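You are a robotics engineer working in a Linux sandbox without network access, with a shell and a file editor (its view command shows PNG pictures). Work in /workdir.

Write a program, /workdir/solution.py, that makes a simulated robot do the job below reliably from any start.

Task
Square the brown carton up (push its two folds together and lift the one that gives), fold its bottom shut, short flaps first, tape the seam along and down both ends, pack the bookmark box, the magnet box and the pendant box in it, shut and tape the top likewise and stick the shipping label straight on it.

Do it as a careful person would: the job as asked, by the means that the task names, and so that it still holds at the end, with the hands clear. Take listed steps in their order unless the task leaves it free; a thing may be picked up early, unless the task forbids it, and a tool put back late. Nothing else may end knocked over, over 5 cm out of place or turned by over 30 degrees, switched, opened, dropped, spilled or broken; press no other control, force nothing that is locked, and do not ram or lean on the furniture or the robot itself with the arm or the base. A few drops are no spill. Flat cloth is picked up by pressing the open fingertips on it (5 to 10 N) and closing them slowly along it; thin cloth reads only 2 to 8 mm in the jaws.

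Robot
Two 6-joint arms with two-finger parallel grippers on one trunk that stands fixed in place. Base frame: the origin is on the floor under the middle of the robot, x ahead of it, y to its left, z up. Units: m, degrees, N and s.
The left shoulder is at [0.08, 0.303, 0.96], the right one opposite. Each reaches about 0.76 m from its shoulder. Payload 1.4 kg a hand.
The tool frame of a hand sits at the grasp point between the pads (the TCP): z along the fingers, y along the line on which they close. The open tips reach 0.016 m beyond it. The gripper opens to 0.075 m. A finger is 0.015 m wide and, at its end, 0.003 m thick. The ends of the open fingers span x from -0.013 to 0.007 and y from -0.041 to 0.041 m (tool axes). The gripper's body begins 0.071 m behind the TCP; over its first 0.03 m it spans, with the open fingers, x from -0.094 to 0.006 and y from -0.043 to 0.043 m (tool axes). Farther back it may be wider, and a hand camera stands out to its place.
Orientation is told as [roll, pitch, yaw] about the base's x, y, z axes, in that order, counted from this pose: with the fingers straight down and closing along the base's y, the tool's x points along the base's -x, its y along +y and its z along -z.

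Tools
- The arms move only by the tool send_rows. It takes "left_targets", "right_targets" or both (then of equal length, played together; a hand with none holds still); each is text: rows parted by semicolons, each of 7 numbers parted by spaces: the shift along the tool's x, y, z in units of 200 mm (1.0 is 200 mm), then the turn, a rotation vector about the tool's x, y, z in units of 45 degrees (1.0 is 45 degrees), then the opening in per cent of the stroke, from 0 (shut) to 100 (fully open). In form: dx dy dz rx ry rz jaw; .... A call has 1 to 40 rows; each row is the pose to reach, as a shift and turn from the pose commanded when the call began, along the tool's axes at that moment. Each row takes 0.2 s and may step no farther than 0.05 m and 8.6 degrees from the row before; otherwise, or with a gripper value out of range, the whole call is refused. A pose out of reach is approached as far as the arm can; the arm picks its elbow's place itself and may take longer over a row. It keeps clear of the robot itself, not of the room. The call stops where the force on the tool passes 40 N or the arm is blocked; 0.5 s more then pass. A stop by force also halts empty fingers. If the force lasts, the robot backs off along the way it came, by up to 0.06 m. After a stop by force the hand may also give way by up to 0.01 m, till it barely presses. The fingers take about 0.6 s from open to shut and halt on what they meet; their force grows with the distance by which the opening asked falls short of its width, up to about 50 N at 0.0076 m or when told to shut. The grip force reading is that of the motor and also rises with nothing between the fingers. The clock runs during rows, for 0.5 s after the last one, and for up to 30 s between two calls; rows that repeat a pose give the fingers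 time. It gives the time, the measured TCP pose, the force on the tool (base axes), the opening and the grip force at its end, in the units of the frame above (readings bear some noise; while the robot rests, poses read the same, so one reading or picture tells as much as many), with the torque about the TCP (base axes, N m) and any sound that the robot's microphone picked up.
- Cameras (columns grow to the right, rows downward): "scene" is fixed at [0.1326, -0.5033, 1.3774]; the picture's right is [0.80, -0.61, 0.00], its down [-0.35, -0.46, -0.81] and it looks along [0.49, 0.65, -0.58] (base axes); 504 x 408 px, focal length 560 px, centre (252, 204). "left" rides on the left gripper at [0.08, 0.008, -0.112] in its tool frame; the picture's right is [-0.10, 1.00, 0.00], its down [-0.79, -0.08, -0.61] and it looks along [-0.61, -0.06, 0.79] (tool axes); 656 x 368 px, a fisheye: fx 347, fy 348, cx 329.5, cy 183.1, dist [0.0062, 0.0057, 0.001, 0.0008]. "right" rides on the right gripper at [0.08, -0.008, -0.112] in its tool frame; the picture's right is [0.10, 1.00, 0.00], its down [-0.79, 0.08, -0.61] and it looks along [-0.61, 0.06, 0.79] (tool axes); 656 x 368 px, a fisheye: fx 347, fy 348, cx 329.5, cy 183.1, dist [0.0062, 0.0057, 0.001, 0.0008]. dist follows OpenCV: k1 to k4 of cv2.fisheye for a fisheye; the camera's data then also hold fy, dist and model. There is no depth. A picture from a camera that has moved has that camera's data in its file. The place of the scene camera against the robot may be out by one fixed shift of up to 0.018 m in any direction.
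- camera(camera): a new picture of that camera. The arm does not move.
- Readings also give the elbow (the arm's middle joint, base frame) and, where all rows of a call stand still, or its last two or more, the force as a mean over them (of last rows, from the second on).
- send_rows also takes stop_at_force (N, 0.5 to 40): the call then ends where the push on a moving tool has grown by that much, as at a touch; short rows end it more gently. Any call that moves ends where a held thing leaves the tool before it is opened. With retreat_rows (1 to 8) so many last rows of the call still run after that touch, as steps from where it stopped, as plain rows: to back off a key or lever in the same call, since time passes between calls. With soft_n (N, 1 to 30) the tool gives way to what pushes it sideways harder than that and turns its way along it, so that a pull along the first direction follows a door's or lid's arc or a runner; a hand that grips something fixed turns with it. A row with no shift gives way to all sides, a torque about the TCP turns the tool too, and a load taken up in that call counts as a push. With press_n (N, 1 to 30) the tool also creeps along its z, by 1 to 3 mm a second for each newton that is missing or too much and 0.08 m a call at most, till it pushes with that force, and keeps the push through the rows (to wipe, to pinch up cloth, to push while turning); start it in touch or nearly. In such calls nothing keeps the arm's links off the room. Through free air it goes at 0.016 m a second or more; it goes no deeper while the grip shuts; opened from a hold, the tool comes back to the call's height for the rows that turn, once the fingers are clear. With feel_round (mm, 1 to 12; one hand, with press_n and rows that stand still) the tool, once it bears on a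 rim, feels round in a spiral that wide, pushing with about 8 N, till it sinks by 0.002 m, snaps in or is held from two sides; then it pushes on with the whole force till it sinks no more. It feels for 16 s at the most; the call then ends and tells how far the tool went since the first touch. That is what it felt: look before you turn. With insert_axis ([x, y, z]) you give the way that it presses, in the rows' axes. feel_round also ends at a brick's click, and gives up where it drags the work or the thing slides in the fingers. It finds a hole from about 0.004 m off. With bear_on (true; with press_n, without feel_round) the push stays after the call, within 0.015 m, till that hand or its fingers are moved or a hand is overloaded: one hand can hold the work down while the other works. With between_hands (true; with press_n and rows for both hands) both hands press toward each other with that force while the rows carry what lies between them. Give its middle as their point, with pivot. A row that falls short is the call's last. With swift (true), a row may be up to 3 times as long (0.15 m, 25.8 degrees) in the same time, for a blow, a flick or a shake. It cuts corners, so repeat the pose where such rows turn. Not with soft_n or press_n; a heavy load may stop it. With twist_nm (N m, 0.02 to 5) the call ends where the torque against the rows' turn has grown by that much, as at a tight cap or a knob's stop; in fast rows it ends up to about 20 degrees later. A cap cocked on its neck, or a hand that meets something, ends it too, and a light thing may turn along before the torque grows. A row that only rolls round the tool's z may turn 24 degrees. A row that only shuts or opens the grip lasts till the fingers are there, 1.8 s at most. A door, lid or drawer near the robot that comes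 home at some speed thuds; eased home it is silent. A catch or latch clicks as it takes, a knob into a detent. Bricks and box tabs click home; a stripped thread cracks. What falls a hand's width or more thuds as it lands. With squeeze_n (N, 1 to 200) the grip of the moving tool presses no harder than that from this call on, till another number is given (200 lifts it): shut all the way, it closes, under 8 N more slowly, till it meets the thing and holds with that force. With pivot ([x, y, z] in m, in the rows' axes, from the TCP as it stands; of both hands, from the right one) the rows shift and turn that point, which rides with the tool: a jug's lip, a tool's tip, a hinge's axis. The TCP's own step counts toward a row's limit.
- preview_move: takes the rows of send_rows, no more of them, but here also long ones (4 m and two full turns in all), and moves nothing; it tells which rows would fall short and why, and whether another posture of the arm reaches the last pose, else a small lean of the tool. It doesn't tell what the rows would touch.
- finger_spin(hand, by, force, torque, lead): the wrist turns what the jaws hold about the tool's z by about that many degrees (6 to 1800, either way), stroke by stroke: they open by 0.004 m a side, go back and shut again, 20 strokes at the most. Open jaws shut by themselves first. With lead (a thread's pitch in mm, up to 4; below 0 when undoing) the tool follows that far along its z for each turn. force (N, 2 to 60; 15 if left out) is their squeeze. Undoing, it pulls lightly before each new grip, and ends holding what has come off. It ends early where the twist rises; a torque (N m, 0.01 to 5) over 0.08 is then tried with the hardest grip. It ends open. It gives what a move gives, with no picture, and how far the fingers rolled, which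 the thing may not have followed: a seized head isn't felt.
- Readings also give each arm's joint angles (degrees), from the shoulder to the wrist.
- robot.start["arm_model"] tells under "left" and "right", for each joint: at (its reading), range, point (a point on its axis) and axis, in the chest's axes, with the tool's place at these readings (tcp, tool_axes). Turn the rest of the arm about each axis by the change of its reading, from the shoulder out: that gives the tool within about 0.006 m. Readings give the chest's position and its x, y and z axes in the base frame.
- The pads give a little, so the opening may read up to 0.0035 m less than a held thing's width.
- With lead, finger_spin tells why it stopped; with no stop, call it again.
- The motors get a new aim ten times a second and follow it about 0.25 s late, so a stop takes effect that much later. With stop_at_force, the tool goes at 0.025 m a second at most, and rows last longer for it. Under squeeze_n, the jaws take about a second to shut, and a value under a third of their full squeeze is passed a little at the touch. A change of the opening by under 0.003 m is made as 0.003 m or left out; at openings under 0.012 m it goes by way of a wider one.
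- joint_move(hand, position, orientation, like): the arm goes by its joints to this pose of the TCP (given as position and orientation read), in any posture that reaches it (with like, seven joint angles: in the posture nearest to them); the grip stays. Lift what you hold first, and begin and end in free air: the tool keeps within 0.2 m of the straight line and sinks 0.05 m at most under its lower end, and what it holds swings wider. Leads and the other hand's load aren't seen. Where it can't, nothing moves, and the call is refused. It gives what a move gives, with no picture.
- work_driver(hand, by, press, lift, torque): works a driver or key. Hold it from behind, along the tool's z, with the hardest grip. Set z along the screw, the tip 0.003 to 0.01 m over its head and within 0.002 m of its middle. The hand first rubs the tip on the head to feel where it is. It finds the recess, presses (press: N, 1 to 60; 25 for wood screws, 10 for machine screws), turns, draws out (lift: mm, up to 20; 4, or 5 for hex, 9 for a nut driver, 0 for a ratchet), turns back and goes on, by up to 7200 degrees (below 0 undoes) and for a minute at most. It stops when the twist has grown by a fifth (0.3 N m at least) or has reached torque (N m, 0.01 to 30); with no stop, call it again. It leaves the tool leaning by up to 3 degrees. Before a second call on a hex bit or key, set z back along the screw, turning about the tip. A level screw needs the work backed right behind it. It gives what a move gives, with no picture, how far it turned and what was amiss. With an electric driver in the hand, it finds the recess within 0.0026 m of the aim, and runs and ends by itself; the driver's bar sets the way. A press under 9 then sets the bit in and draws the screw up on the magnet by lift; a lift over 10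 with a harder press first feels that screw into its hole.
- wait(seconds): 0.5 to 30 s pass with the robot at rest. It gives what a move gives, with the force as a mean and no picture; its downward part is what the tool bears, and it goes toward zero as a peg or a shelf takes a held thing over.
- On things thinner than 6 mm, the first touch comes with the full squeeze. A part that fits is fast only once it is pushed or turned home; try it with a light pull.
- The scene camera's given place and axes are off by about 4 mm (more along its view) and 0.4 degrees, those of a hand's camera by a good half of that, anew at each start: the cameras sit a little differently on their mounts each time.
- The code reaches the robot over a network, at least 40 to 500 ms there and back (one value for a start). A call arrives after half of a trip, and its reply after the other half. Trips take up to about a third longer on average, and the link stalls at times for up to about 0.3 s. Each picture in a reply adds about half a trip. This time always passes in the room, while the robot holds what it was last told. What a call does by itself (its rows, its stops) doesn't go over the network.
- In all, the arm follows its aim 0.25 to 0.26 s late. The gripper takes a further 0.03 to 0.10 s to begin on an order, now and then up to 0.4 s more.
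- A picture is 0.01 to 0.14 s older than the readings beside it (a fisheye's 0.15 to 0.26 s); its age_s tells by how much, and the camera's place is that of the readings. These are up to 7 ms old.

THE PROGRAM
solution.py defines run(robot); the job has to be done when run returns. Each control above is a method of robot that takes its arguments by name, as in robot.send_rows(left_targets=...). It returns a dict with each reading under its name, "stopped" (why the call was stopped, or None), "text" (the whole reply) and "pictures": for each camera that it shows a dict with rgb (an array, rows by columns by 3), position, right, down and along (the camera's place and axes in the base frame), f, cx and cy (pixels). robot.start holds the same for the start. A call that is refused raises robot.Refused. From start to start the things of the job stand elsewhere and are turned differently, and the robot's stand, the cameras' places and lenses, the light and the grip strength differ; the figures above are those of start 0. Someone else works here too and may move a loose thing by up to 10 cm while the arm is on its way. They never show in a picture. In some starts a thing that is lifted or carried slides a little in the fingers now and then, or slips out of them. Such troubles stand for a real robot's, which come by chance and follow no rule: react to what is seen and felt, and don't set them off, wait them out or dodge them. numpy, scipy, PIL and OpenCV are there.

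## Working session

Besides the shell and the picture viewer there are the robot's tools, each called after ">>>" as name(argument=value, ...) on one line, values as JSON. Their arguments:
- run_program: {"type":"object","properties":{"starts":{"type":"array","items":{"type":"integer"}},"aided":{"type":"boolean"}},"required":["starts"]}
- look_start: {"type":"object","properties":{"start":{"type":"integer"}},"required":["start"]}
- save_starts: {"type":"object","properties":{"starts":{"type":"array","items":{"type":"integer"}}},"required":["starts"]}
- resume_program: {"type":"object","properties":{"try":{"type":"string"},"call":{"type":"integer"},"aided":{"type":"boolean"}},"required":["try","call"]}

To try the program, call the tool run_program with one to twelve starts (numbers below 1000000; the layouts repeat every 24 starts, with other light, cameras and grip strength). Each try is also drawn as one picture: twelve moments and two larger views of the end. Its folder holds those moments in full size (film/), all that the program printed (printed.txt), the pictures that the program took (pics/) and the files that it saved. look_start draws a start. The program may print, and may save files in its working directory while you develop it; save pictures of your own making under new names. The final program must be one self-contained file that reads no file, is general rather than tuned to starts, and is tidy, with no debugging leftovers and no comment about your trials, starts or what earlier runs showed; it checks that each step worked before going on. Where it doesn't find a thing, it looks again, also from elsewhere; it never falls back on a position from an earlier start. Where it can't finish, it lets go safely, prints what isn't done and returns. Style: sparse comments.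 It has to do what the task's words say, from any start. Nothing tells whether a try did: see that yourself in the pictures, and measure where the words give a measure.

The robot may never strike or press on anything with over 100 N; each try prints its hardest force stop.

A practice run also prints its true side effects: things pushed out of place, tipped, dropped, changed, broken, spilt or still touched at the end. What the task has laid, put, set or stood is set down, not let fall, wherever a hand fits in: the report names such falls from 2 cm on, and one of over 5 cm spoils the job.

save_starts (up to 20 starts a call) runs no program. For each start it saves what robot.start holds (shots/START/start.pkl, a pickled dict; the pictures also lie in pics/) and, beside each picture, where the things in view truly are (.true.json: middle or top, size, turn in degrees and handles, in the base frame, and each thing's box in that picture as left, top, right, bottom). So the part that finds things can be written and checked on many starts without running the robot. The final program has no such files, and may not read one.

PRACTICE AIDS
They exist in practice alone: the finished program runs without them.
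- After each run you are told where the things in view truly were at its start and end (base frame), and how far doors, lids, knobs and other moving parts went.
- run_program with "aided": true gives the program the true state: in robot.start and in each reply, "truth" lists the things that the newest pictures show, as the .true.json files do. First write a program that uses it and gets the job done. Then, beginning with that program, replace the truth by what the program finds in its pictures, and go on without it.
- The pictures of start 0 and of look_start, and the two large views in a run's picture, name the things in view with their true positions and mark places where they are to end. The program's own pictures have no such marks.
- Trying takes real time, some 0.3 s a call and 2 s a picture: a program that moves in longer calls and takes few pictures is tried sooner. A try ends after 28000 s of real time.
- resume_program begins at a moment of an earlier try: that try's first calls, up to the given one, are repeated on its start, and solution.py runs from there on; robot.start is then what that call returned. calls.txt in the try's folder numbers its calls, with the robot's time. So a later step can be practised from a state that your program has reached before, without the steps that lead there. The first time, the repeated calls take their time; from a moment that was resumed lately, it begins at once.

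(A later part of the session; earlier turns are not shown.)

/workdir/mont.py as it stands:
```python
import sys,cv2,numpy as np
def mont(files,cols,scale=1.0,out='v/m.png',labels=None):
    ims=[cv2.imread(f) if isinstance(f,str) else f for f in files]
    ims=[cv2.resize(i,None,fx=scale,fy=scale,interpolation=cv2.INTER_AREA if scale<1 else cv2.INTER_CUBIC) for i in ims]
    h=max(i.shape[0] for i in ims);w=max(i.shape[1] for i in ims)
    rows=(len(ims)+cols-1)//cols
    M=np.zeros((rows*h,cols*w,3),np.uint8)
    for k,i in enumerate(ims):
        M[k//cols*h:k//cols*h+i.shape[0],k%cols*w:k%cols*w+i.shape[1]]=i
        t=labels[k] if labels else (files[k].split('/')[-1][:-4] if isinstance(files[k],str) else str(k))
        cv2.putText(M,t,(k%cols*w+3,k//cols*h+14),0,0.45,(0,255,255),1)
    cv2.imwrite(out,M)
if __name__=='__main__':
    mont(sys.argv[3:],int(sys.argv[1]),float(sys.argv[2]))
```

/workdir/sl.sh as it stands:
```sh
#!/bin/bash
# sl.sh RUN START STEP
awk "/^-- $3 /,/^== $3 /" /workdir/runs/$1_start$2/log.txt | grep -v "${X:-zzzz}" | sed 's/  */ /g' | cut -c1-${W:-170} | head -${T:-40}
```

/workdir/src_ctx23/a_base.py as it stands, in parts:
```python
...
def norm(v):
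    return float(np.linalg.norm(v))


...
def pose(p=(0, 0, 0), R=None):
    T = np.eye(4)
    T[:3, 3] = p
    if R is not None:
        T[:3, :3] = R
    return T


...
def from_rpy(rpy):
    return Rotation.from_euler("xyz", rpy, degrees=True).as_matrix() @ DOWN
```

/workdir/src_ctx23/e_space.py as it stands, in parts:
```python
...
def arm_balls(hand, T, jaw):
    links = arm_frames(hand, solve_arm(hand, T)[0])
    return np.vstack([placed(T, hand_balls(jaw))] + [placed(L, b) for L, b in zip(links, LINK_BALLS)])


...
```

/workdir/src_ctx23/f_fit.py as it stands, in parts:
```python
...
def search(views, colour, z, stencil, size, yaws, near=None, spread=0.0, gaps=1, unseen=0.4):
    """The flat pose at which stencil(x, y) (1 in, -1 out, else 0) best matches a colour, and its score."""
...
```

>>> resume_program(try="116_start1222", call=694, aided=true)

```text
start 1222: the program ran to its end; ended at 1506 s after 58 calls; force stops 0; side effects: none; picture: runs/118_start1222/film.png
truly, at the start (base frame, m): bookmark box middle [0.544, -0.112, 0.751], turned 131.0 degrees; brown carton inside top [0.343, -0.35, 0.818], turned -135.0 degrees; magnet box middle [0.453, -0.156, 0.755], turned 74.0 degrees; pendant box middle [0.489, -0.544, 0.757], turned -113.0 degrees; shipping label middle [0.633, -0.336, 0.815], turned -135.0 degrees; brown carton back bottom flap middle [0.206, -0.425, 0.751], turned to 0.0 degrees (shut 90.0, open 0.0); brown carton front bottom flap middle [0.312, -0.319, 0.742], turned to 0.0 degrees (shut 90.0, open 0.0); brown carton left bottom flap middle [0.34, -0.297, 0.748], turned to 0.0 degrees (shut 90.0, open 0.0); brown carton back wall middle [0.269, -0.488, 0.751], turned to 178.0 degrees (shut 90.0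, open 0.0); brown carton left wall middle [0.4, -0.357, 0.748], turned to 2.0 degrees (shut 90.0, open 0.0); brown carton right bottom flap middle [0.184, -0.453, 0.744], turned to -0.0 degrees (shut 90.0, open 0.0); brown carton right wall middle [0.244, -0.513, 0.744], turned to 2.0 degrees (shut 90.0, open 0.0); brown carton back top flap middle [0.332, -0.551, 0.751], turned to 0.0 degrees (shut 90.0, open 0.0); brown carton front top flap middle [0.438, -0.445, 0.742], turned to 0.0 degrees (shut 90.0, open 0.0); brown carton left top flap middle [0.46, -0.417, 0.748], turned to 0.0 degrees (shut 90.0, open 0.0); brown carton right top flap middle [0.304, -0.573, 0.744], turned to -0.0 degrees (shut 90.0, open 0.0)
truly, at the end (base frame, m): brown carton middle [0.435, -0.356, 0.792], turned -88.0 degrees; shipping label middle [0.327, -0.353, 0.845], turned -178.0 degrees; brown carton right top flap middle [0.36, -0.435, 0.839], turned to 90.0 degrees (shut 90.0, open 0.0); brown carton back top flap middle [0.32, -0.365, 0.843], turned to 90.3 degrees (shut 90.0, open 0.0); brown carton right wall middle [0.362, -0.473, 0.792], turned to 87.6 degrees (shut 90.0, open 0.0); brown carton front top flap middle [0.397, -0.357, 0.843], turned to 90.2 degrees (shut 90.0, open 0.0); brown carton back wall middle [0.282, -0.367, 0.792], turned to 92.4 degrees (shut 90.0, open 0.0); brown carton left top flap middle [0.358, -0.288, 0.839], turned to 90.1 degrees (shut 90.0, open 0.0); brown carton left wall middle [0.355, -0.249, 0.792], turned to 87.6 degrees (shut 90.0, open 0.0); red tape gun middle [0.122, -0.711, 0.769], turned -43.0 degrees; leaflet middle [0.572, -0.727, 0.873], turned -135.0 degrees
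truly, parts that move: brown carton back bottom flap turns from 90 (shut) to 0 (open) degrees: 0 at the start, 0 to 90.4 on the way, 90 at the end; brown carton front bottom flap turns from 90 (shut) to 0 (open) degrees: 0 at the start, 0 to 90.4 on the way, 90 at the end; brown carton left bottom flap turns from 90 (shut) to 0 (open) degrees: 0 at the start, 0 to 151.1 on the way, 89.7 at the end; brown carton back wall turns from 90 (shut) to 0 (open) degrees: 178 at the start, 45 to 178 on the way, 92.4 at the end; brown carton left wall turns from 90 (shut) to 0 (open) degrees: 2 at the start, 2 to 135 on the way, 87.6 at the end; brown carton right bottom flap turns from 90 (shut) to 0 (open) degrees: -0 at the start, -0 to 153.9 on the way, 89.7 at the end; brown carton right wall turns from 90 (shut) to 0 (open) degrees: 2 at the start, 2 to 135 on the way, 87.6 at the end; brown carton back top flap turns from 90 (shut) to 0 (open) degrees: 0 at the start, -0.3 to 90.3 on the way, 90.3 at the end
```

```bash
cd /workdir && cut -c1-260 runs/118_start1222/log.txt; ls runs/118_start1222/pics | tail -30 | tr '\n' ' '; cat pics.py
```

```text
-- 13 sticking the label on 12:01:03
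   label by right (339 -370 -89) ((-1, -12, 30, -8), 0.008668539789596967)
      fit left [ 3.2  1.2  0.3  0.  -6.6] 0.91
  travel off right None [0.005 0.689] [-0.004  0.003 -0.001]
      fit right [-8.3 -2.6 -0.6  0.  -3.3] 0.88
   pitches [[20, 20, 20, 20, 20], [20, 20, 20, 20, 20]]
[#703 1411s] squeezed | l p=[ 0.441 -0.106  0.843] e=[ 0. 11. -8.] F=[-0.3  4.8  0.5] o=0.0 | r p=[ 0.426 -0.348  0.839] e=[  2. -12.  -6.] F=[ 0.5 -7.8 -0.1] o=0.0
      fit left [ 3.1  5.5 -0.4  0.  -4.8] 0.91
      fit right [-12.9  -1.9  -0.5   0.   -3.3] 0.88
      fit right [-7.7 -0.9  0.1  0.  -2.7] 0.87
   label (-1, -12, 30, -8) 0.0038443388206862894 [ 0.002  0.002 -0.004]
[#725 1451s] shut | r p=[ 0.58  -0.312  0.827] e=[ 3. -1. 10.] F=[-2.4  0.6  3.2] o=0.3
[#732 1466s] laid | r p=[ 0.31  -0.306  0.866] e=[ 1. -2.  2.] F=[ 0.1 -0.6  0.6] o=0.3
   carton true-in-frame [ 3. 17. 52.] yaw 1.7 z-axis [-1.   -0.04  0.  ] kb=90 kt=90 fb=90 ft=90 lb=90 lt=90 lW=88 rb=90 rt=90 |  gun -26 -1 -1.1
[#737 1473s] left it | r p=[ 0.309 -0.221  0.922] e=[ 0. -1.  2.] F=[-1.4 -2.7  0.6] o=8.5
   carton true-in-frame [ 3. 16. 52.] yaw 1.4 z-axis [-1.   -0.03  0.  ] kb=90 kt=90 fb=90 ft=90 lb=90 lt=90 lW=88 rb=90 rt=90 |  gun -26 -1 -1.1
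      fit right [-0.1 -1.2 -0.2  0.  -2.4] 0.84
   carton true-in-frame [ 3. 18. 52.] yaw 1.6 z-axis [-1.   -0.03  0.  ] kb=90 kt=90 fb=90 ft=90 lb=90 lt=90 lW=88 rb=90 rt=90 |  gun -26 -1 -1.1
   cpu 12
== 13 done at call 750, 1501 s
-- 14 taking the hands away 12:03:11
   carton true-in-frame [ 3. 18. 52.] yaw 1.6 z-axis [-1.   -0.03  0.  ] kb=90 kt=90 fb=90 ft=90 lb=90 lt=90 lW=88 rb=90 rt=90 |  gun -26 -1 -1.1
   cpu 0
== 14 done at call 752, 1505 s
771_left.json 771_left.png 774_right.json 774_right.png 778_right.json 778_right.png 781_right.json 781_right.png 784_right.json 784_right.png 788_right.json 788_right.png 791_right.json 791_right.png 796_right.json 796_right.png 797_scene.json 797_scene.png 801_right.json 801_right.png 802_scene.json 802_scene.png 805_right.json 805_right.png 811_right.json 811_right.png 812_scene.json 812_scene.png 814_scene.json 814_scene.png import glob,os,sys
R='/workdir/runs/'+sys.argv[1]; a,b=int(sys.argv[2]),int(sys.argv[3]); flt=sys.argv[6] if len(sys.argv)>6 else ''
calls=[l.split() for l in open(R+'/calls.txt') if l[0].isdigit()]
cams=[int(c[0]) for c in calls if c[3]=='camera']
pics=sorted([os.path.basename(f) for f in glob.glob(R+'/pics/*.png') if not os.path.basename(f).startswith('000')],key=lambda f:int(f.split('_')[0]))
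L=[(c,p) for c,p in zip(cams[len(cams)-len(pics):],pics) if a<=c<=b and flt in p]
print(' '.join(f'{c}={p[:-4]}' for c,p in L)); os.system(f'python3 /workdir/mont.py {sys.argv[4]} {sys.argv[5]} '+' '.join(R+'/pics/'+p for c,p in L))
```

```bash
cd /workdir && P=runs/118_start1222/pics; python3 mont.py 3 0.8 $P/788_right.png $P/791_right.png $P/796_right.png $P/801_right.png $P/811_right.png $P/814_scene.png
```

```text
(no output)
```

View /workdir/v/m.png

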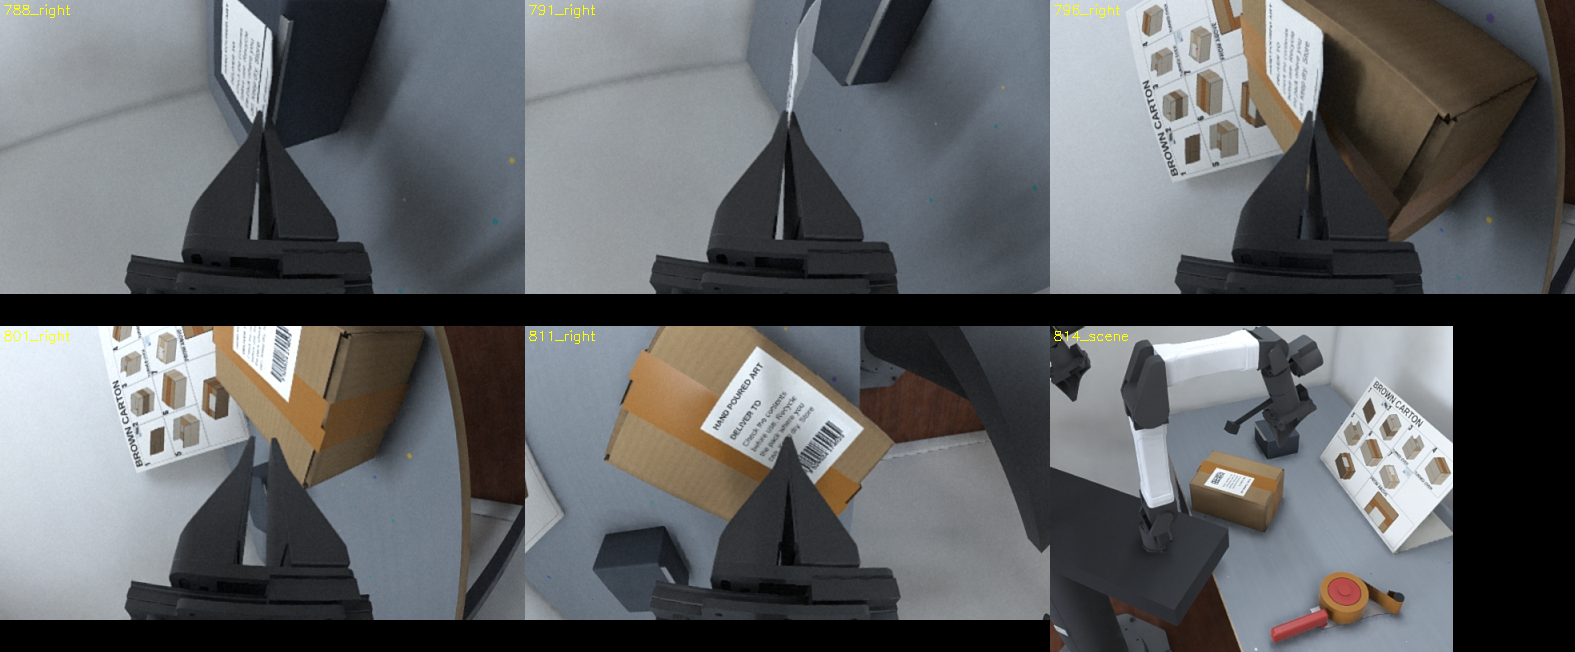

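```bash
cd /workdir; grep -n "taped False" runs/116_*/log.txt | cut -c1-160; sed -n 170,317p src/l_gun.py
```

```text
runs/116_start1150/log.txt:155:   taped False kb=90 fb=90 lb=92 lW=87 rb=92
runs/116_start1150/log.txt:351:   taped False kb=90 kt=90 fb=90 ft=90 lb=90 lt=90 lW=87 rb=90 rt=91
runs/116_start1174/log.txt:318:   taped False kb=90 kt=90 fb=90 ft=90 lb=90 lt=91 lW=88 rb=90 rt=90
runs/116_start1198/log.txt:125:   taped False kb=90 kt=2 fb=90 lb=90 lW=88 rb=91
runs/116_start1198/log.txt:159:   taped False kb=90 fb=90 lb=90 lW=88 rb=91
runs/116_start1198/log.txt:184:   taped False kb=90 fb=90 lb=90 lW=88 rb=91
runs/116_start1198/log.txt:391:   taped False kb=90 kt=90 fb=90 ft=90 lb=90 lt=92 lW=88 rb=90 rt=90
runs/116_start1246/log.txt:123:   taped False kb=90 fb=90 lb=92 lW=88 rb=91
runs/116_start1246/log.txt:298:   taped False kb=90 kt=90 fb=90 ft=90 lb=90 lt=90 lW=88 rb=90 rt=90
            R = pressing(point, bearing, tilt, face)[:3, :3]
            keys = ((-0.03, 0.05), (-0.03, -0.02), (-0.014, -0.02), (0.035, 0.015), (0.08, 0.015), (0.08, 0.05))
            return [tip_at(point + push * s + EZ * z, R) for s, z in keys]

        def score(option):
            fallen = placed(G, GUN_BALLS) * (1, 1, 0, 1) + (*(-0.07 * option[0] * G[:2, 2]), TABLE + 0.029, 0)
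            poses = way(*option)
            return min(beside(fallen, blocks) + 0.01, self.on_table(fallen[6:]), self.slack(option[1], poses, blocks),
                       self.slack(option[1], poses[:2], gun_blocks(G)))

        option, value = first_good(list(itertools.product((1, -1), ("right", "left"), range(0, 360, 30), (10, 35, 55), (1, -1))), score, 0.01)
        print("   tipping", option, value)  # DEBUG
        if value < -0.02:
            raise Failed("the tape gun stands out of reach")
        hand, poses = option[1], way(*option)
        self.rest(other(hand))
        self.travel(hand, poses[0], jaw=0.0)
        self.rig.move(speed=0.04, **{hand: poses[1:]})
        self.gun = self.hunt(find_gun, "tape gun", apply(poses[-2], TIP) - EZ * 0.06)

    def hold_gun(self):
        for _ in range(4):
            if not self.can_grasp(self.gun, WORKING):
                self.turn_gun(self.gun_turned)
            if self.take_gun(WORKING):
                return
        raise Failed("the tape gun cannot be taken")

    def steadying_for(self, C, deck):
        """The gun's lean for the left end wall, and two poses for the left hand clear of it: one waiting, one holding."""
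        sweeps, blocks = {}, self.blocks("carton")
        for lean in (56, 62, 68, 74, 80, 86):
            guns = [rolling(C, a, deck + z, lean) for a, z in ((-0.1, 0.012), (-0.13, 0), (-0.125, -TAIL), (-0.14, -TAIL))]
            body = np.vstack([placed(G, GUN_BALLS) for G in guns])
            if min(self.slack("right", [G @ WORKING for G in guns], blocks, 0.022), beside(body, blocks)) > 0.006:
                sweeps[lean] = np.vstack([body] + [arm_balls("right", self.rig.corrected("right", G @ WORKING, -1), 0.022) for G in guns])
        if not sweeps:
            raise Failed("the tape gun does not reach the carton's left end")
        top, dice = [Block(up(C, deck / 2), (0.114, 0.079, deck / 2))], np.random.default_rng(0)
        low, high = vec(-0.06, -0.055, -70, 35, -120), vec(0.05, -0.03, 20, 80, 60)

        def score(style):
            poses = [steadying(C, deck + z, style) for z in (0, 0.025)]
            worst = min(room("left", *poses) * 0.001 - 0.01, beside(arm_balls("left", poses[0], 0), top) - 0.004)
            if worst < 0:
                return worst - 0.1, 0
            balls = arm_balls("left", self.rig.corrected("left", up(poses[0], 0.01), -1), 0)
            return max((min(apart(balls, sweep), 0.05) - 0.0003 * abs(lean - 68), lean) for lean, sweep in sweeps.items())

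        style = max(dice.uniform(low, high, (200, 5)), key=score)
        best = score(style)
        for size in np.geomspace(0.1, 0.02, 150):
            trial = np.clip(style + (high - low) * dice.normal(0, size, 5), low, high)
            style, best = max((style, best), (trial, score(trial)), key=lambda pair: pair[1])
        print("   steadying", best, style)  # DEBUG
        if best[0] < 0.003:
            raise Failed("the left hand cannot steady the carton")
        leaving = [arm_balls("right", taping(C, *key), 0.022) for key in tearing_off(deck, best[1])]
        waits = [self.posture("left", a, b, 85, 55) for a in (10, 0, -8, -15, -25, -35) for b in (-10, -25)]
        aside = first_good(waits, lambda T: self.slack("left", [T], blocks, partner=np.vstack(leaving + [sweeps[best[1]]])), 0.04)[0]
        print("   aside", solve_arm("left", aside)[0][:2], self.slack("left", [aside], blocks, partner=np.vstack(leaving + [sweeps[best[1]]])))  # DEBUG
        return best[1], aside, style

    def roller(self):
        return apply(inv(self.carton) @ self.rig.at["right"] @ inv(WORKING), ROLLER)

    def roll(self, *keys):
        """Lead the gun through keys of taping(); tells whether that ran out tape in one piece."""
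        rig, earlier = self.rig, len(self.rig.heard)
        stop = rig.move(right=[taping(self.carton, *key) for key in keys], speed=0.04, turn=20, hold=1)
        print("     roll", (self.roller() * 1000).round(), (rig.force("right") + EZ * 4.7) @ self.carton[:3, :3], rig.heard[earlier:])  # DEBUG
        return not stop and "rip" in rig.heard[earlier:] and "snap" not in rig.heard[earlier:]

    def meet_wall(self, along, height, lean, force):
        """Press the roller on an end wall; returns where it meets it."""
        for _ in range(3):
            self.roll((along, height, lean, force, 0 if along > 0 else 180))
            before, along = along, self.roller()[0]
            if abs(along - before) < 0.004:
                break
        return along

    def first_half(self, deck, C):
        """Up the right end wall and along the seam, while the left hand keeps the flaps down."""
        rig, axle = self.rig, deck + 0.012
        self.travel("right", taping(C, END + 0.04, deck - TAIL + 0.01, 0))
        self.travel("left", astride(C, deck + 0.08), jaw=STROKE)
        self.snapshot("left")  # DEBUG
        rig.move(left=astride(C, deck + 0.02), speed=0.05)
        rig.move(left=[astride(C, deck + 0.005), astride(C, deck, 13 + 5 * stretch(C, "left"))], speed=0.04, hold=1, jaw=0.044)
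        self.snapshot("left"); self.rig.look("right"); print("    ", true_roller(self))  # DEBUG
        rig.heard = ""
        for across in (-0.007, -0.023, 0.009, -0.037, 0.023):
            self.carton = C @ pose((0, across, 0))
            self.roll((END + 0.012, deck - TAIL, 0))
            wall = self.meet_wall(END, deck - TAIL, 0, 6)
            good = self.roll((wall, deck - 0.03, 0, 6.5, 0)) or rig.heard.rfind("rip") > rig.heard.rfind("snap")
            print("    ", true_roller(self))  # DEBUG
            if good:
                break
        self.carton = C @ pose((wall - END, across, 0))
        good = good and self.roll((END, deck - 0.005, 0, 6, 0), (END - 0.002, axle + 0.002, 0, 4.5, 15), (0.1, axle + 0.002, 0, 5, 70))
        if good and self.roller()[0] > 0.104:
            self.roll((0.106, axle + 0.016, 0), (0.098, axle + 0.012, 0), (0.098, axle, 0, 5))
        good = (good and self.roller()[0] < 0.105 and self.roll((0.09, axle, 0, 9), (0.01, axle, 0, 10))
                and abs(self.roller()[2] - axle + 0.004) < 0.016)
        print("    ", true_roller(self))  # DEBUG
        if not good:
            along, _, height = self.roller()
            self.roll((along + 0.012, height + 0.005, 0), (along + 0.02, deck + 0.1, 0))
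        rig.move(left=[astride(C, deck + 0.005), astride(C, deck + 0.05, along=-0.11)], speed=0.08)
        return good

    def second_half(self, deck, C):
        """On along the seam and down the left end wall, where the left hand steadies the carton."""
        rig, axle = self.rig, deck + 0.012
        C = C @ pose(EX * min(0, (inv(C) @ self.carton)[0, 3] + 0.004))
        lean, aside, style = self.steadying_for(C, deck)
        self.bulk = ((0, 0, deck / 2), (HALF_L, HALF_W, deck / 2))
        self.travel("left", aside, jaw=0.0)
        good = self.roll((-0.04, axle, lean * 0.15, 9), (-0.075, axle, lean * 0.5, 8), (-0.09, axle, lean, 7))
        if good:
            level = min(deck, self.roller()[2] - 0.008)
            self.travel("left", steadying(C, deck + 0.025, style))
            rig.move(left=[steadying(C, deck + 0.002, style), steadying(C, deck, style, 12)], speed=0.04, hold=1)
            for wide in (0.008, 0.018):
                self.roll((-0.11, axle, lean, 6), (-END - wide, level + 0.007, lean, 4), (-END - wide / 2, level - 0.013, lean, 2, 180))
                wall = self.meet_wall(-END, level - 0.017, lean, 5)
                if self.roller()[2] < level - 0.003:
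                    break
            good = self.roller()[2] < level - 0.003 and self.roll((wall, level - TAIL, lean, 5.5, 180))
            self.roll((wall - 0.016, self.roller()[2], lean))
            rig.move(left=[steadying(C, deck + 0.002, style), steadying(C, deck + 0.018, style)], speed=0.06)
            self.travel("left", aside)
        self.roll((-0.138, max(self.roller()[2], deck - 0.01), lean), *tearing_off(deck, lean))
        return good

    def tape(self, form):
        """One strip from wall to wall, torn off as the gun leaves; the carton takes the form only if that is whole."""
        self.hold_gun()
        C, deck = self.carton, form.height
        self.measure("left")
        if gap(C, self.carton)[0] < 0.02 and gap(C, self.carton)[1] < 7:
            self.carton = C
            good = self.first_half(deck, C) and self.second_half(deck, C)
            self.rig.look("scene"); print("   taped", good, angles())  # DEBUG
            self.set_carton(self.carton, form if good else AJAR[form])
        self.put_gun(self.gun_turned)
```

```bash
cd /workdir && X="fit \|travel off" W=200 T=70 ./sl.sh 116 1246 5
```

```text
-- 5 taping its bottom 10:57:00
 true lat 0 (mine -0) tilt 92 (mine 90.1) handle lat -8 (mine -1) low 123
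 roll [132. 1. 130.] [-0.704 -0.061 1.5 ] 
 roll [118. -0. 128.] [6.279 1.257 2. ] rip
 roll [112. -2. 147.] [ 5.231 0.413 -2.3 ] 
 true lat -7 (mine -2) tilt 92 (mine 89.8) handle lat -15 (mine -0) low 132
 roll [115. -9. 181.] [5.396 1.606 1.4 ] rip
 roll [ 97. -1. 192.] [-0.144 -0.793 5.2 ] rip
 !#318 {'heard': 'rip, rip'}
 roll [ 17. 0. 191.] [ 2.168 1.183 10.5 ] rip, rip
 true lat -7 (mine 0) tilt 93 (mine 90.3) handle lat -19 (mine -1) low 177
 steadying (0.025902783699912255, 86) [ -0.011 -0.047 -22.852 45.041 -45.61 ]
 aside [ 45. -25.] 0.057315389351832544
 !#322 {'heard': 'rip, rip'}
 roll [-89. -2. 192.] [ 1.359 -0.776 8.1 ] rip, rip
 roll [-124. -4. 167.] [ 0.189 -0.211 2. ] 
 roll [-122. -2. 163.] [-5.441 -0.602 3. ] 
 roll [-121. -1. 130.] [-4.138 -0.573 3.5 ] 
 roll [-137. -1. 132.] [ 2.158 -0.82 1.5 ] 
 !#333 {'heard': 'snap'}
 roll [-50. 1. 287.] [-0.904 -0.05 -1. ] snap
 taped False kb=90 fb=90 lb=92 lW=88 rb=91
 tape left 12/15 [0.365 0.577 0.565 0.384]
 tape right 12/15 [0.394 0.635 0.602 0.393]
 tape right 11/14 [0.368 0.674 0.648 0.387]
 tape right 12/15 [0.377 0.694 0.68 0.385]
 true lat 4 (mine 1) tilt 92 (mine 90.2) handle lat -5 (mine 0) low 125
 roll [131. -0. 129.] [0.715 0.582 1.2 ] 
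 roll [117. -1. 128.] [5.853 1.948 0.5 ] rip
 roll [115. 0. 130.] [6.214 0.439 1.1 ] 
 roll [111. -0. 149.] [ 4.811 0.375 -0.8 ] 
 true lat -4 (mine -0) tilt 92 (mine 90.1) handle lat -14 (mine -1) low 134
 roll [118. -9. 181.] [4.404 0.086 2.1 ] rip
 roll [ 97. -2. 191.] [0.105 0.197 7.3 ] rip
 !#387 {'heard': 'rip, rip'}
 roll [ 17. 0. 190.] [ 1.505 0.161 10.1 ] rip, rip
 true lat -6 (mine 0) tilt 93 (mine 90.2) handle lat -19 (mine -1) low 177
 steadying (0.026453565507201213, 86) [ -0.022 -0.047 -24.923 48.181 -42.583]
 aside [ 45. -25.] 0.052981321798336846
 !#391 {'heard': 'rip, rip, rip'}
 roll [-89. -2. 192.] [ 2.855 -1.775 7.6 ] rip, rip, riprip
 roll [-122. -5. 169.] [-0.187 0.505 1.3 ] rip
 roll [-118. -6. 165.] [-3.799 0.099 2. ] 
 roll [-115. -3. 133.] [-2.72 -0.73 3.3 ] rip
 roll [-133. -2. 135.] [ 1.489 -0.439 0.9 ] 
 !#402 {'heard': 'snap'}
 roll [-51. 1. 287.] [-1.371 1.136 2. ] snap
 taped True kb=90 fb=90 lb=92 lW=88 rb=91
 tape left 6/6 [0.399 0.705 0.713 0.399]
 tape left 15/15 [0.329 0.362 0.658 0.367]
 tape right 15/15 [0.365 0.742 0.713 0.361]
 carton true-in-frame [ -8. 16. 126.] yaw -0.1 z-axis [1. 0.04 0. ] kb=90 fb=90 lb=92 lW=88 rb=91 | b -26 -2 -1.0 | m -24 -5 -2.0 | p -28 2 -1.0 | gun -27 3 -2.0
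 cpu 10
== 5 done at call 415, 927 s
```

```bash
cd /workdir && python3 - <<'E'
import glob,re,collections
S=collections.defaultdict(list)
for f in sorted(glob.glob('runs/1[01]*_start*/log.txt')):
    L=open(f).read().split('\n'); lean=None
    for i,l in enumerate(L):
        m=re.search(r'steadying \(([\d.e-]+), (\d+)\)',l)
        if m: lean=int(m[2]); j=i; sc=float(m[1])
        if 'taped' in l and lean:
            rolls=[x for x in L[j:i] if ' roll ' in x]
            n=int(re.search(r'start(\d+)',f)[1])
            S[lean,n%24==22].append('True' in l)
            if lean>=80 and (n%24==22 or 'False' in l): print(f[5:18],lean,round(sc*1000),l.split()[1],' | '.join(re.sub(r'\s+',' ',re.sub(r'\] \[.*\]','',x.replace('roll [','').replace('.',''))) for x in rolls[1:-1])[:170])
            lean=None
for k in sorted(S): print(k,sum(S[k]),len(S[k]))
E
```

```text
104_start77/l 86 45 False  119 1 57 rip |  118 1 78 rip |  91 -4 118 rip, rip |  19 1 117 rip, rip |  -87 0 118 rip, rip, riprip, rip |  -125 0 90 rip |  -121 1 86 rip |  -121 2 52 rip, snap, rip 
104_start92/l 80 43 False  118 1 55 rip, snap, rip |  117 -0 75 snap, rip |  137 1 56 snap |  118 1 56 rip |  117 -0 77 rip |  93 -2 118 rip, rip |  18 3 116 rip, rip |  -86 -0 115 rip, rip, ripri
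107_start1008 86 45 False  118 1 57 rip |  117 0 76 rip |  93 -2 119 rip, rip |  21 2 116 rip, rip |  -86 0 111 rip, rip, riprip, rip |  -127 3 84 rip, rip |  -122 4 80 rip |  -121 5 45 rip, snap,
107_start1013 86 45 False  121 2 57 rip |  121 1 77 snap, rip |  133 2 56  |  121 2 57  |  120 1 77  |  135 0 55 snap |  120 1 56 rip |  120 1 78 snap, rip |  133 1 57 snap |  120 1 57  |  120 1 7
107_start1013 86 45 False  121 3 56 rip |  121 1 78 rip |  91 -2 120 rip |  18 1 116 rip, rip, rip |  -87 1 119 rip, riprip, rip |  -125 -2 90 rip |  -123 1 86 rip |  -124 3 55 rip, snap, rip |  -
109_start1023 80 37 False  116 1 58 rip |  116 2 57 snap, rip |  115 3 79 snap, rip |  132 1 57 snap |  117 1 58  |  117 2 57  |  116 3 80 rip |  90 -4 119 rip |  16 1 118 rip, rip |  -91 1 112 ri
112_start1030 86 30 True  114 1 129  |  113 2 130  |  110 2 149 rip |  116 -7 181 rip, rip |  103 2 191 rip |  18 4 191 rip, rip |  -88 0 192 rip, rip, riprip |  -121 -4 166  |  -116 -6 163 rip |
112_start1030 80 24 False  118 1 53 rip |  100 -4 74  |  136 3 56  |  100 -4 53  |  86 -2 53  |  75 -2 53  |  69 1 74  |  136 2 56  |  83 -10 52  |  69 -2 52  |  64 1 54 snap, rip |  62 2 75  |  1
112_start1030 80 24 False  112 -1 52 rip |  107 -0 52  |  106 0 53  |  105 -1 74 rip |  119 -9 105 rip, rip |  120 -12 100 
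113_start1030 80 23 False  117 1 51 rip |  115 1 51  |  111 0 72 snap, rip |  136 2 52 snap |  111 0 50  |  110 2 51  |  109 1 71  |  136 1 52  |  109 -1 50 rip |  103 1 51  |  102 1 52  |  102 1 
113_start1030 80 26 False  112 2 57 rip |  101 2 57  |  91 1 58  |  77 -0 79 rip |  84 -11 114 rip |  14 -7 112 rip, rip, rip |  -92 -4 120 rip, rip, riprip, rip |  -92 -3 120  |  -92 -3 120  |  -
113_start1030 80 26 False  115 -0 56 rip |  107 -0 57  |  101 -0 56  |  86 -3 75 rip |  88 -5 118 rip |  14 -2 117 rip, rip |  -91 -2 121 rip, rip, riprip |  -91 -2 121  |  -91 -2 121  |  -91 -2 1
113_start1030 80 25 False  117 2 58 rip |  116 2 57  |  109 0 78 rip |  84 -11 114 rip |  16 -7 112 rip, rip |  -91 -0 119 rip, rip, riprip, rip |  -102 0 120 rip |  -102 0 120  |  -102 0 120  |  
113_start1030 80 25 False  123 0 53 rip |  117 -2 72 snap, rip |  136 3 55 snap |  117 -1 53  |  112 -1 53  |  112 -1 53  |  109 -1 74  |  134 1 56  |  109 -3 51 rip |  103 -2 52  |  102 -1 53  | 
113_start1030 80 24 False  113 -0 56 rip |  106 -0 56  |  100 1 56  |  90 -0 78 rip |  85 -6 117 rip, rip |  15 -3 115 rip, rip |  -91 -0 121 rip, rip, riprip, rip |  -92 -0 120  |  -92 -0 120  | 
113_start1030 80 24 False  116 1 52 rip |  112 1 52  |  111 0 52  |  110 -1 73 snap, rip |  135 2 54 snap |  111 -2 50  |  110 -0 50  |  104 -2 71  |  132 -1 53  |  105 -2 51 rip |  102 -1 52  |  
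113_start1030 80 25 False  108 -0 56 rip |  95 -1 57  |  82 -0 57  |  63 -2 78 rip |  82 -9 114 rip |  11 -6 112 rip, rip, rip |  -94 -3 120 rip, rip, riprip, rip |  -94 -2 120  |  -94 -2 120  |  
115_start1102 80 24 True  -120 -4 166 rip |  -115 -6 162  |  -110 -5 160  |  -110 -2 159  |  -110 -0 127 rip |  -125 -1 125 
116_start1150 86 27 False  -122 -6 168  |  -117 -5 166  |  -117 -2 164  |  -117 -1 131  |  -132 -2 133 
116_start1150 80 17 True  -120 -6 170 rip |  -118 -4 166 rip |  -116 -3 131 rip |  -134 -2 134 
116_start1174 80 15 True  -120 -6 171  |  -117 -7 167  |  -116 -3 163 rip |  -116 -2 130 rip |  -132 -0 131 
116_start1174 86 22 False  -89 1 119  |  -90 1 119  |  -89 1 119  |  -89 1 119  |  -89 1 119  |  -89 1 119  |  -89 1 119 
116_start1198 86 24 False  -122 -5 168  |  -120 -4 165  |  -120 -0 130  |  -136 -2 132 
116_start1198 80 23 False  -122 -5 168 rip |  -116 -7 165  |  -113 -4 163  |  -111 -2 131  |  -128 -1 130 
116_start1198 86 25 True  -122 -5 169 rip |  -119 -6 165  |  -118 -4 131 rip |  -134 -3 134 
116_start1198 80 18 False  -103 -1 118 rip |  -103 -1 118  |  -102 -1 118  |  -103 -1 118  |  -103 -1 118  |  -103 -1 118  |  -103 -1 118 
116_start1222 86 25 True  -121 -4 169 rip |  -119 -4 166  |  -117 -1 130 rip |  -132 -1 133 
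116_start1246 86 26 False  -124 -4 167  |  -122 -2 163  |  -121 -1 130  |  -137 -1 132 
116_start1246 86 26 True  -122 -5 169 rip |  -118 -6 165  |  -115 -3 133 rip |  -133 -2 135 
(56, False) 1 2
(62, False) 0 1
(68, True) 0 14
(74, False) 2 3
(74, True) 1 15
(80, False) 14 16
(80, True) 3 15
(86, False) 43 47
(86, True) 4 8
```

```bash
cd /workdir && f(){ sed -n "$2,$3p" runs/116_start$1/log.txt | grep -v "fit \|true lat" | tr -s ' ' | cut -c1-230; echo; }; f 1198 368 400; f 1150 338 372;  f 1246 287 299
```

```text
 roll [ 17. -2. 116.] [ 1.944 -1.234 11.6 ] rip
 steadying (0.018095602616924854, 80) [ -0.015 -0.055 1.864 45.171 -25.966]
 aside [ 55. -25.] 0.057315389351832544
 !#817 {'heard': 'rip, rip, rip'}
 !#818 {'heard': 'rip, rip'}
 roll [-89. -2. 118.] [ 2.512 -0.314 7.5 ] rip, rip, riprip, rip
 !#821 {'right hand out of reach, approached as far as the arm can': 'row 3 (row 3: the arm would meet the other arm; short by 0.01 m and 1.0 degrees)'}
 roll [-103. -1. 118.] [ 3.022 -0.596 7.2 ] rip
 !#822 {'right hand out of reach, approached as far as the arm can': 'row 1 (row 1: the arm would meet the other arm; short by 0.007 m and 3.0 degrees)'}
 roll [-103. -1. 118.] [ 2.44 -1.117 6.7 ] 
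 !#823 {'right hand out of reach, approached as far as the arm can': 'row 1 (row 1: the arm would meet the other arm; short by 0.007 m and 3.0 degrees)'}
 roll [-102. -1. 118.] [ 2.026 -0.731 8.2 ] 
 !#824 {'right hand out of reach, approached as far as the arm can': 'row 1 (row 1: the arm would meet the other arm; short by 0.007 m and 0.0 degrees)'}
 roll [-103. -1. 118.] [-0.52 0.582 6.8 ] 
 !#825 {'right hand out of reach, approached as far as the arm can': 'row 1 (row 1: the arm would meet the other arm; short by 0.007 m and 3.0 degrees)'}
 roll [-103. -1. 118.] [0.476 0.717 7.1 ] 
 !#826 {'right hand out of reach, approached as far as the arm can': 'row 1 (row 1: the arm would meet the other arm; short by 0.008 m and 3.0 degrees)'}
 roll [-103. -1. 118.] [ 0.603 -0.079 6.7 ] 
 !#827 {'right hand out of reach, approached as far as the arm can': 'row 1 (row 1: the arm would meet the other arm; short by 0.007 m and 4.0 degrees)'}
 roll [-103. -1. 118.] [0.19 0.307 7.1 ] 
 !#831 {'heard': 'snap'}
 roll [-49. 0. 213.] [-0.303 0.09 -1.6 ] snap
 taped False kb=90 kt=90 fb=90 ft=90 lb=90 lt=92 lW=88 rb=90 rt=90
 tape left 14/15 [0.31 0.601 0.588 0.302]
 pitches [[20, 20, 20, 20, 20], [20, 20, 20, 20, 20]]
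[#851 1802s] squeezed | l p=[ 0.44 -0.107 0.845] e=[ 1. 10. -6.] F=[-1.9 5.7 0.2] o=0.0 | r p=[ 0.422 -0.349 0.838] e=[ 1. -14. -7.] F=[ 2.1 -6.8 2. ] o=0.0

 steadying (0.014771003859068807, 68) [ -0.021 -0.054 -17.532 50.741 -34.134]
 aside [ 55. -25.] 0.057315389351832544
 !#726 {'heard': 'rip, rip, rip'}
 !#727 {'heard': 'rip, rip'}
 roll [-91. 2. 117.] [ 2.017 -0.3 6.3 ] rip, rip, riprip, rip
 roll [-125. 0. 94.] [-0.884 -0.345 1.9 ] rip
 roll [-122. 0. 89.] [-5.958 -0.999 1.1 ] rip
 !#732 {'right hand out of reach, approached as far as the arm can': 'row 4 (row 4: the arm would meet the other arm; short by 0.007 m and 0.0 degrees)'}
 roll [-122. 1. 68.] [-4.05 -1.104 1.7 ] rip
 !#733 {'right hand out of reach, approached as far as the arm can': 'row 1 (row 1: the arm would meet the other arm; short by 0.006 m and 2.0 degrees)'}
 roll [-122. 1. 67.] [-2.552 -1.029 2. ] rip
 !#737 {'heard': 'snap'}
 roll [-53. 5. 214.] [-1.019 0.35 0.9 ] snap
 taped False kb=90 kt=90 fb=90 ft=90 lb=90 lt=90 lW=87 rb=90 rt=91
 pitches [[20, 20, 20, 20, 20], [20, 20, 20, 20, 20]]
[#751 1463s] squeezed | l p=[ 0.445 -0.114 0.843] e=[ 2. 10. -8.] F=[-2.6 7. -0.6] o=0.0 | r p=[ 0.423 -0.353 0.836] e=[ 3. -10. -9.] F=[-1. -5. -1.8] o=0.0
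 travel off right None [0.006 0.528] [ 0.001 0.003 -0.005]
 tape left 6/6 [0.345 0.655 0.629 0.346]
 tape left 14/15 [0.339 0.601 0.591 0.328]
 tape left 15/15 [0.385 0.705 0.681 0.355]
 tape right 15/15 [0.346 0.644 0.635 0.35 ]
 carton true-in-frame [-5. 11. 52.] yaw 1.7 z-axis [-1. -0.02 0. ] kb=90 kt=90 fb=90 ft=90 lb=90 lt=90 lW=87 rb=90 rt=91 | gun -28 -1 -1.0
 cpu 7
== 11 done at call 768, 1484 s
-- 12 putting the tape gun back 11:16:28
 travel off right None [0.006 0.848] [-0.001 0.005 -0.004]
 travel off right None [0.005 0.894] [-0.002 0.004 -0.001]
 travel off right None [0.005 0.44 ] [-0.003 0.004 -0.002]
 travel off right None [0.007 0.375] [-0.004 0.006 -0.001]

 travel off left None [0.014 2.647] [ 0.006 -0.007 0.01 ]
 travel off left None [0.008 2.086] [ 0.004 -0.005 0.004]
 roll [-124. -3. 95.] [-0.699 -0.029 1.6 ] rip
 roll [-121. -3. 90.] [-2.927 -1.822 2.7 ] rip
 !#613 {'right hand out of reach, approached as far as the arm can': 'row 3 (row 3: the arm would meet the other arm; short by 0.01 m and 0.0 degrees)'}
 roll [-122. -2. 79.] [-2.432 -1.702 3.1 ] rip
 !#614 {'right hand out of reach, approached as far as the arm can': 'row 2 (row 2: the arm would meet the other arm; short by 0.011 m and 2.0 degrees)'}
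 roll [-122. -2. 80.] [-1.054 -1.144 2. ] 
 travel off left None [0.007 2.832] [ 0.004 -0.006 0.002]
 !#618 {'heard': 'snap'}
 roll [-49. 1. 219.] [-0.695 -0.129 -0.5 ] snap
 taped False kb=90 kt=90 fb=90 ft=90 lb=90 lt=90 lW=88 rb=90 rt=90
```

```bash
cd /workdir && grep -n "^def steadying" -A12 src/i_poses.py; grep -n "^def taping" -B10 -A22 src/i_poses.py; cat > t124.py <<'E'
from dev import *
import re
names=['body']*4+['cam']*4+(['fing']*4+['f2']*2+['f3']*2+['f4']*4+['plate']*5)*2+['upper']*5+['fore']*6+['wrist']*3
for R in sorted(glob.glob('runs/11[2-6]_start*')):
    if not os.path.exists(R+'/texts.txt'): continue
    last=-9
    for blk in re.split(r'(?m)^#',open(R+'/texts.txt').read())[1:]:
        if 'meet the other arm' in blk:
            n=int(blk.split()[0])
            g=lambda k:eval(re.search(k+r': (.*)',blk)[1])
            if n>last+1 and 0.015<g('right_opening')<0.025:
                a,b=[arm_balls(h,pose(g(h+'_position'),from_rpy(g(h+'_orientation'))),g(h+'_opening')) for h in HANDS]
                d=np.linalg.norm(a[:,None,:3]-b[None,:,:3],axis=-1)-a[:,None,3]-b[None,:,3]
                best={}
                for i,j in np.ndindex(*d.shape): k=(names[i],names[j]); best[k]=min(best.get(k,1),d[i,j])
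                print(R[5:],n,re.search(r'(left|right) hand out',blk)[1],[('-'.join(k),round(v*1000)) for k,v in sorted(best.items(),key=lambda e:e[1])[:4]])
            last=n
E
python3 t124.py
```

```text
123:def steadying(C, height, style, force=0.0):
124-    """The shut left fingers on the top, out of the gun's way."""
125-    along, across, bearing, slope, roll = style
126-    ahead, point = C[:3, 0] * cos(bearing) - C[:3, 1] * sin(bearing), apply(C, (along, across, height))
127-    R = aim(ahead * cos(slope) - EZ * sin(slope), -ahead) @ rot(EZ, roll)
128-    return pushing("left", tip_at(point, R), (-EZ * force, point))
129-
130-
131-# The gun's frame lies on the table under it. It is turned with one grasp and worked with the other.
132-GUN_WEIGHT, GUN_MASS, ROLLER = 4.7, vec(0.025, -0.005, 0.026), vec(0.1415, -0.0505, 0.029)
133-TURNING = pose((-0.058, -0.018, 0.024), aim(EX * sin(25) - EZ * cos(25), -EX))
134-WORKING = pose((-0.046, -0.018, 0.024), aim(-EZ, EX))
135-GUN_GRASPS = [TURNING, WORKING] + [pose(TURNING[:3, 3], aim(EX * sin(a) - EZ * cos(a), side * EX))
153-    return pose(apply(upended(G, angle), (-0.12, -0.018, 0.033)), aim(G[:3, 0] * sin(tilt) - EZ * cos(tilt), side * G[:3, 0]))
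154-
155-
156-def rolling(C, along, height, lean):
157-    """The gun with its roller's axle at this place over the seam, its handle leaning to the left."""
158-    u = C[:3, 0]
159-    x, y = u * sin(lean) - EZ * cos(lean), u * cos(lean) + EZ * sin(lean)
160-    return tip_at(apply(C, (along, 0, height)), np.column_stack([x, y, np.cross(x, y)]), ROLLER)
161-
162-
163:def taping(C, along, height, lean, force=0.0, bearing=90.0):
164-    """The right hand's pose for it; bearing tells from where the roller presses: 0 right, 90 above, 180 left."""
165-    G = rolling(C, along, height, lean)
166-    return bearing_gun(G, WORKING, (-(C[:3, 0] * cos(bearing) + EZ * sin(bearing)) * force, apply(G, ROLLER)))
167-
168-
169-def tearing_off(deck, lean):
170-    return (-0.128, deck + 0.03, lean * 0.8), (-0.1, deck + 0.075, lean * 0.5), (-0.05, deck + 0.105, lean * 0.2)
171-
172-
173-def box_balls(name):
174-    size = BOXES[name][1]
175-    r = size[2] / 2
176-    xs, ys = [np.linspace(-1, 1, math.ceil(s / r / 2) + 1) * (s / 2 - 0.7 * r) for s in size[:2]]
177-    return np.array([(x, y, r, r) for x in xs for y in ys])
178-
179-
180-def box_grasp(name, turn, lean, offset=0.0):
181-    """The hand in a box's frame; it leans toward its camera's side and grips that much off the middle."""
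182-    tips = 0.008 if name == "bookmark" else 0.012
183-    height = tips + 0.016 * cos(lean) + max(0.008 * sin(lean), -0.013 * sin(lean))
184-    return flat_pose(0, 0, turn, 0) @ pose((offset, 0, height), aim(-EZ * cos(lean) - EX * sin(lean), EX))
185-
113_start1030 848 right [('upper-wrist', 9), ('fore-fore', 28), ('upper-fore', 45), ('fore-wrist', 52)]
113_start1030 934 left [('upper-wrist', 15), ('fore-fore', 40), ('upper-fore', 42), ('upper-body', 65)]
113_start1030 1022 left [('upper-wrist', 21), ('fore-fore', 35), ('upper-fore', 46), ('cam-cam', 59)]
113_start1030 1111 right [('upper-wrist', 25), ('fore-fore', 35), ('upper-fore', 49), ('cam-cam', 50)]
113_start1030 1305 right [('fore-fore', 23), ('upper-wrist', 32), ('upper-fore', 44), ('cam-cam', 60)]
113_start1030 1386 left [('upper-wrist', 25), ('fore-fore', 35), ('upper-fore', 47), ('cam-cam', 61)]
113_start1030 1566 right [('upper-wrist', 8), ('fore-wrist', 24), ('fore-fore', 25), ('cam-cam', 52)]
113_start1030 1570 right [('upper-wrist', 12), ('fore-fore', 23), ('fore-wrist', 39), ('upper-fore', 51)]
113_start1030 1854 right [('upper-wrist', 18), ('fore-fore', 29), ('upper-fore', 48), ('cam-cam', 54)]
113_start1030 1939 right [('upper-wrist', 8), ('fore-fore', 29), ('upper-fore', 45), ('fore-wrist', 55)]
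113_start1030 2024 left [('upper-wrist', 14), ('upper-fore', 40), ('fore-fore', 40), ('upper-body', 63)]
115_start1102 377 right [('fing-wrist', 16), ('f2-wrist', 44), ('f4-wrist', 70), ('plate-wrist', 70)]
115_start1102 379 right [('fing-wrist', 16), ('f2-wrist', 43), ('f4-wrist', 69), ('plate-wrist', 70)]
116_start1150 732 right [('fore-fore', 17), ('cam-cam', 47), ('upper-fore', 60), ('upper-wrist', 63)]
116_start1174 388 right [('fing-wrist', 17), ('f2-wrist', 43), ('fing-body', 75), ('f4-wrist', 77)]
116_start1174 390 right [('fing-wrist', 19), ('f2-wrist', 44), ('fing-body', 75), ('f4-wrist', 78)]
116_start1174 656 right [('fore-fore', 32), ('upper-wrist', 46), ('cam-cam', 48), ('upper-fore', 51)]
116_start1198 821 right [('fore-fore', 28), ('upper-wrist', 31), ('cam-cam', 32), ('upper-fore', 46)]
116_start1246 613 right [('fore-fore', 17), ('cam-cam', 36), ('upper-fore', 59), ('upper-wrist', 64)]
```

```bash
cd /workdir && grep -n "def tape_lies" -A62 src/m_job.py
```

```text
379:    def tape_lies(self, found, hand, line, side, need):
380-        """Whether tape covers a line on the carton; looks more closely if the pictures at hand don't show it."""
381-        if any(tape_share(view, C, *line) > need for view, C in found):
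382-            return True
383-        points, views = apply(self.carton, chain(*line[:2], 6)), []
384-        for _ in range(2):
385-            views += self.view_from(hand, points.mean(0), (0.24, 0.32), (55, 90) if side[2] else (25, 50),
386-                                    avoid=views, show=points, side=side)
387-            if views and tape_share(views[-1], self.carton, *line) > need:
388-                return True
389-        return False
390-
391-    def tails_lie(self, found):
392-        return all(self.tape_lies([(view, C)], view.name, tail_line(self.form, view.name), -inward(C, view.name), 0.6)
393-                   for view, C in found)
394-
395-    def seam_lies(self, found, deck):
396-        return self.tape_lies(found, "right", seam_line(deck), EZ, 0.85)
397-
398-    def seal(self, form):
399-        for attempt in range(4):
400-            if attempt or self.form is not form:
401-                self.tape(form)
402-            if self.form is form or self.seam_lies(self.settle(), form.height):
403-                self.set_carton(self.carton, form)
404-                found = self.settle()
405-                if self.seam_lies(found, form.height) and self.tails_lie(found):
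406-                    return
407-            elif attempt % 2:
408-                self.shut(form)
409-        raise Failed("the tape does not stay on the seam")
410-
411-    def turn_over(self):
412-        """Lift the carton off-centre twice: it swings onto its far side, and from there onto its bottom."""
413-        S, self.folded = self.station, 0.0
414-        swing = np.array([(x, 0.125, 0.06, 0.005) for x in np.linspace(-HALF_L, HALF_L, 9)])
415-        L = first_good([S @ pose(-EY * back) for back in (0, 0.01, 0.02, 0.03)],
416-                       lambda L: beside(placed(L, swing), self.blocks("carton")), 0.002)[0]
417-        for _ in range(6):
418-            if self.form is OPEN and self.feels_open():
419-                return self.settle()
420-            if self.form is OPEN:
421-                self.recognise(UPTURNED, LYING)
422-                self.measure(*HANDS)
423-            C = self.carton
424-            if self.form is UPTURNED:
425-                self.hinge([(C, -0.052, 0.115, 25), (C, -0.047, 0.145, 25), (C, -0.037, 0.17, 25), (C, -0.027, 0.186, 25),
426-                            (L, 0.022, 0.186, 25), (L, 0.0255, 0.165, 25), (L, 0.0255, 0.134, 25), (L, 0.0255, 0.124, 25)], 6, 1.2)
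427-            else:
428-                self.hinge([(C, 0.004, 0.076, 32), (C, 0.004, 0.1, 32), (C, 0.008, 0.115, 32), (C, 0.012, 0.132, 30),
429-                            (S, 0, 0.132, 18), (S, 0, 0.092, 18), (S, 0, 0.08, 18)], 6, 1.2)
430-            self.recognise(UPTURNED, LYING, OPEN)
431-            if self.form is not OPEN:
432-                self.measure(*HANDS)
433-        raise Failed("the carton does not turn over")
434-
435-    def feels_open(self):
436-        """Whether the fingertips go in at the carton's top."""
437-        above, _, inside = [up(T, 0.02) for T in packing_way(self.carton, "bookmark", -7)[:3]]
438-        self.rest("left")
439-        self.travel("right", above, jaw=0.0)
440-        stop = self.rig.move(right=inside, speed=0.05, options={"stop_at_force": 9})
441-        st(self.rig, "feel", ["right"])  # DEBUG
```

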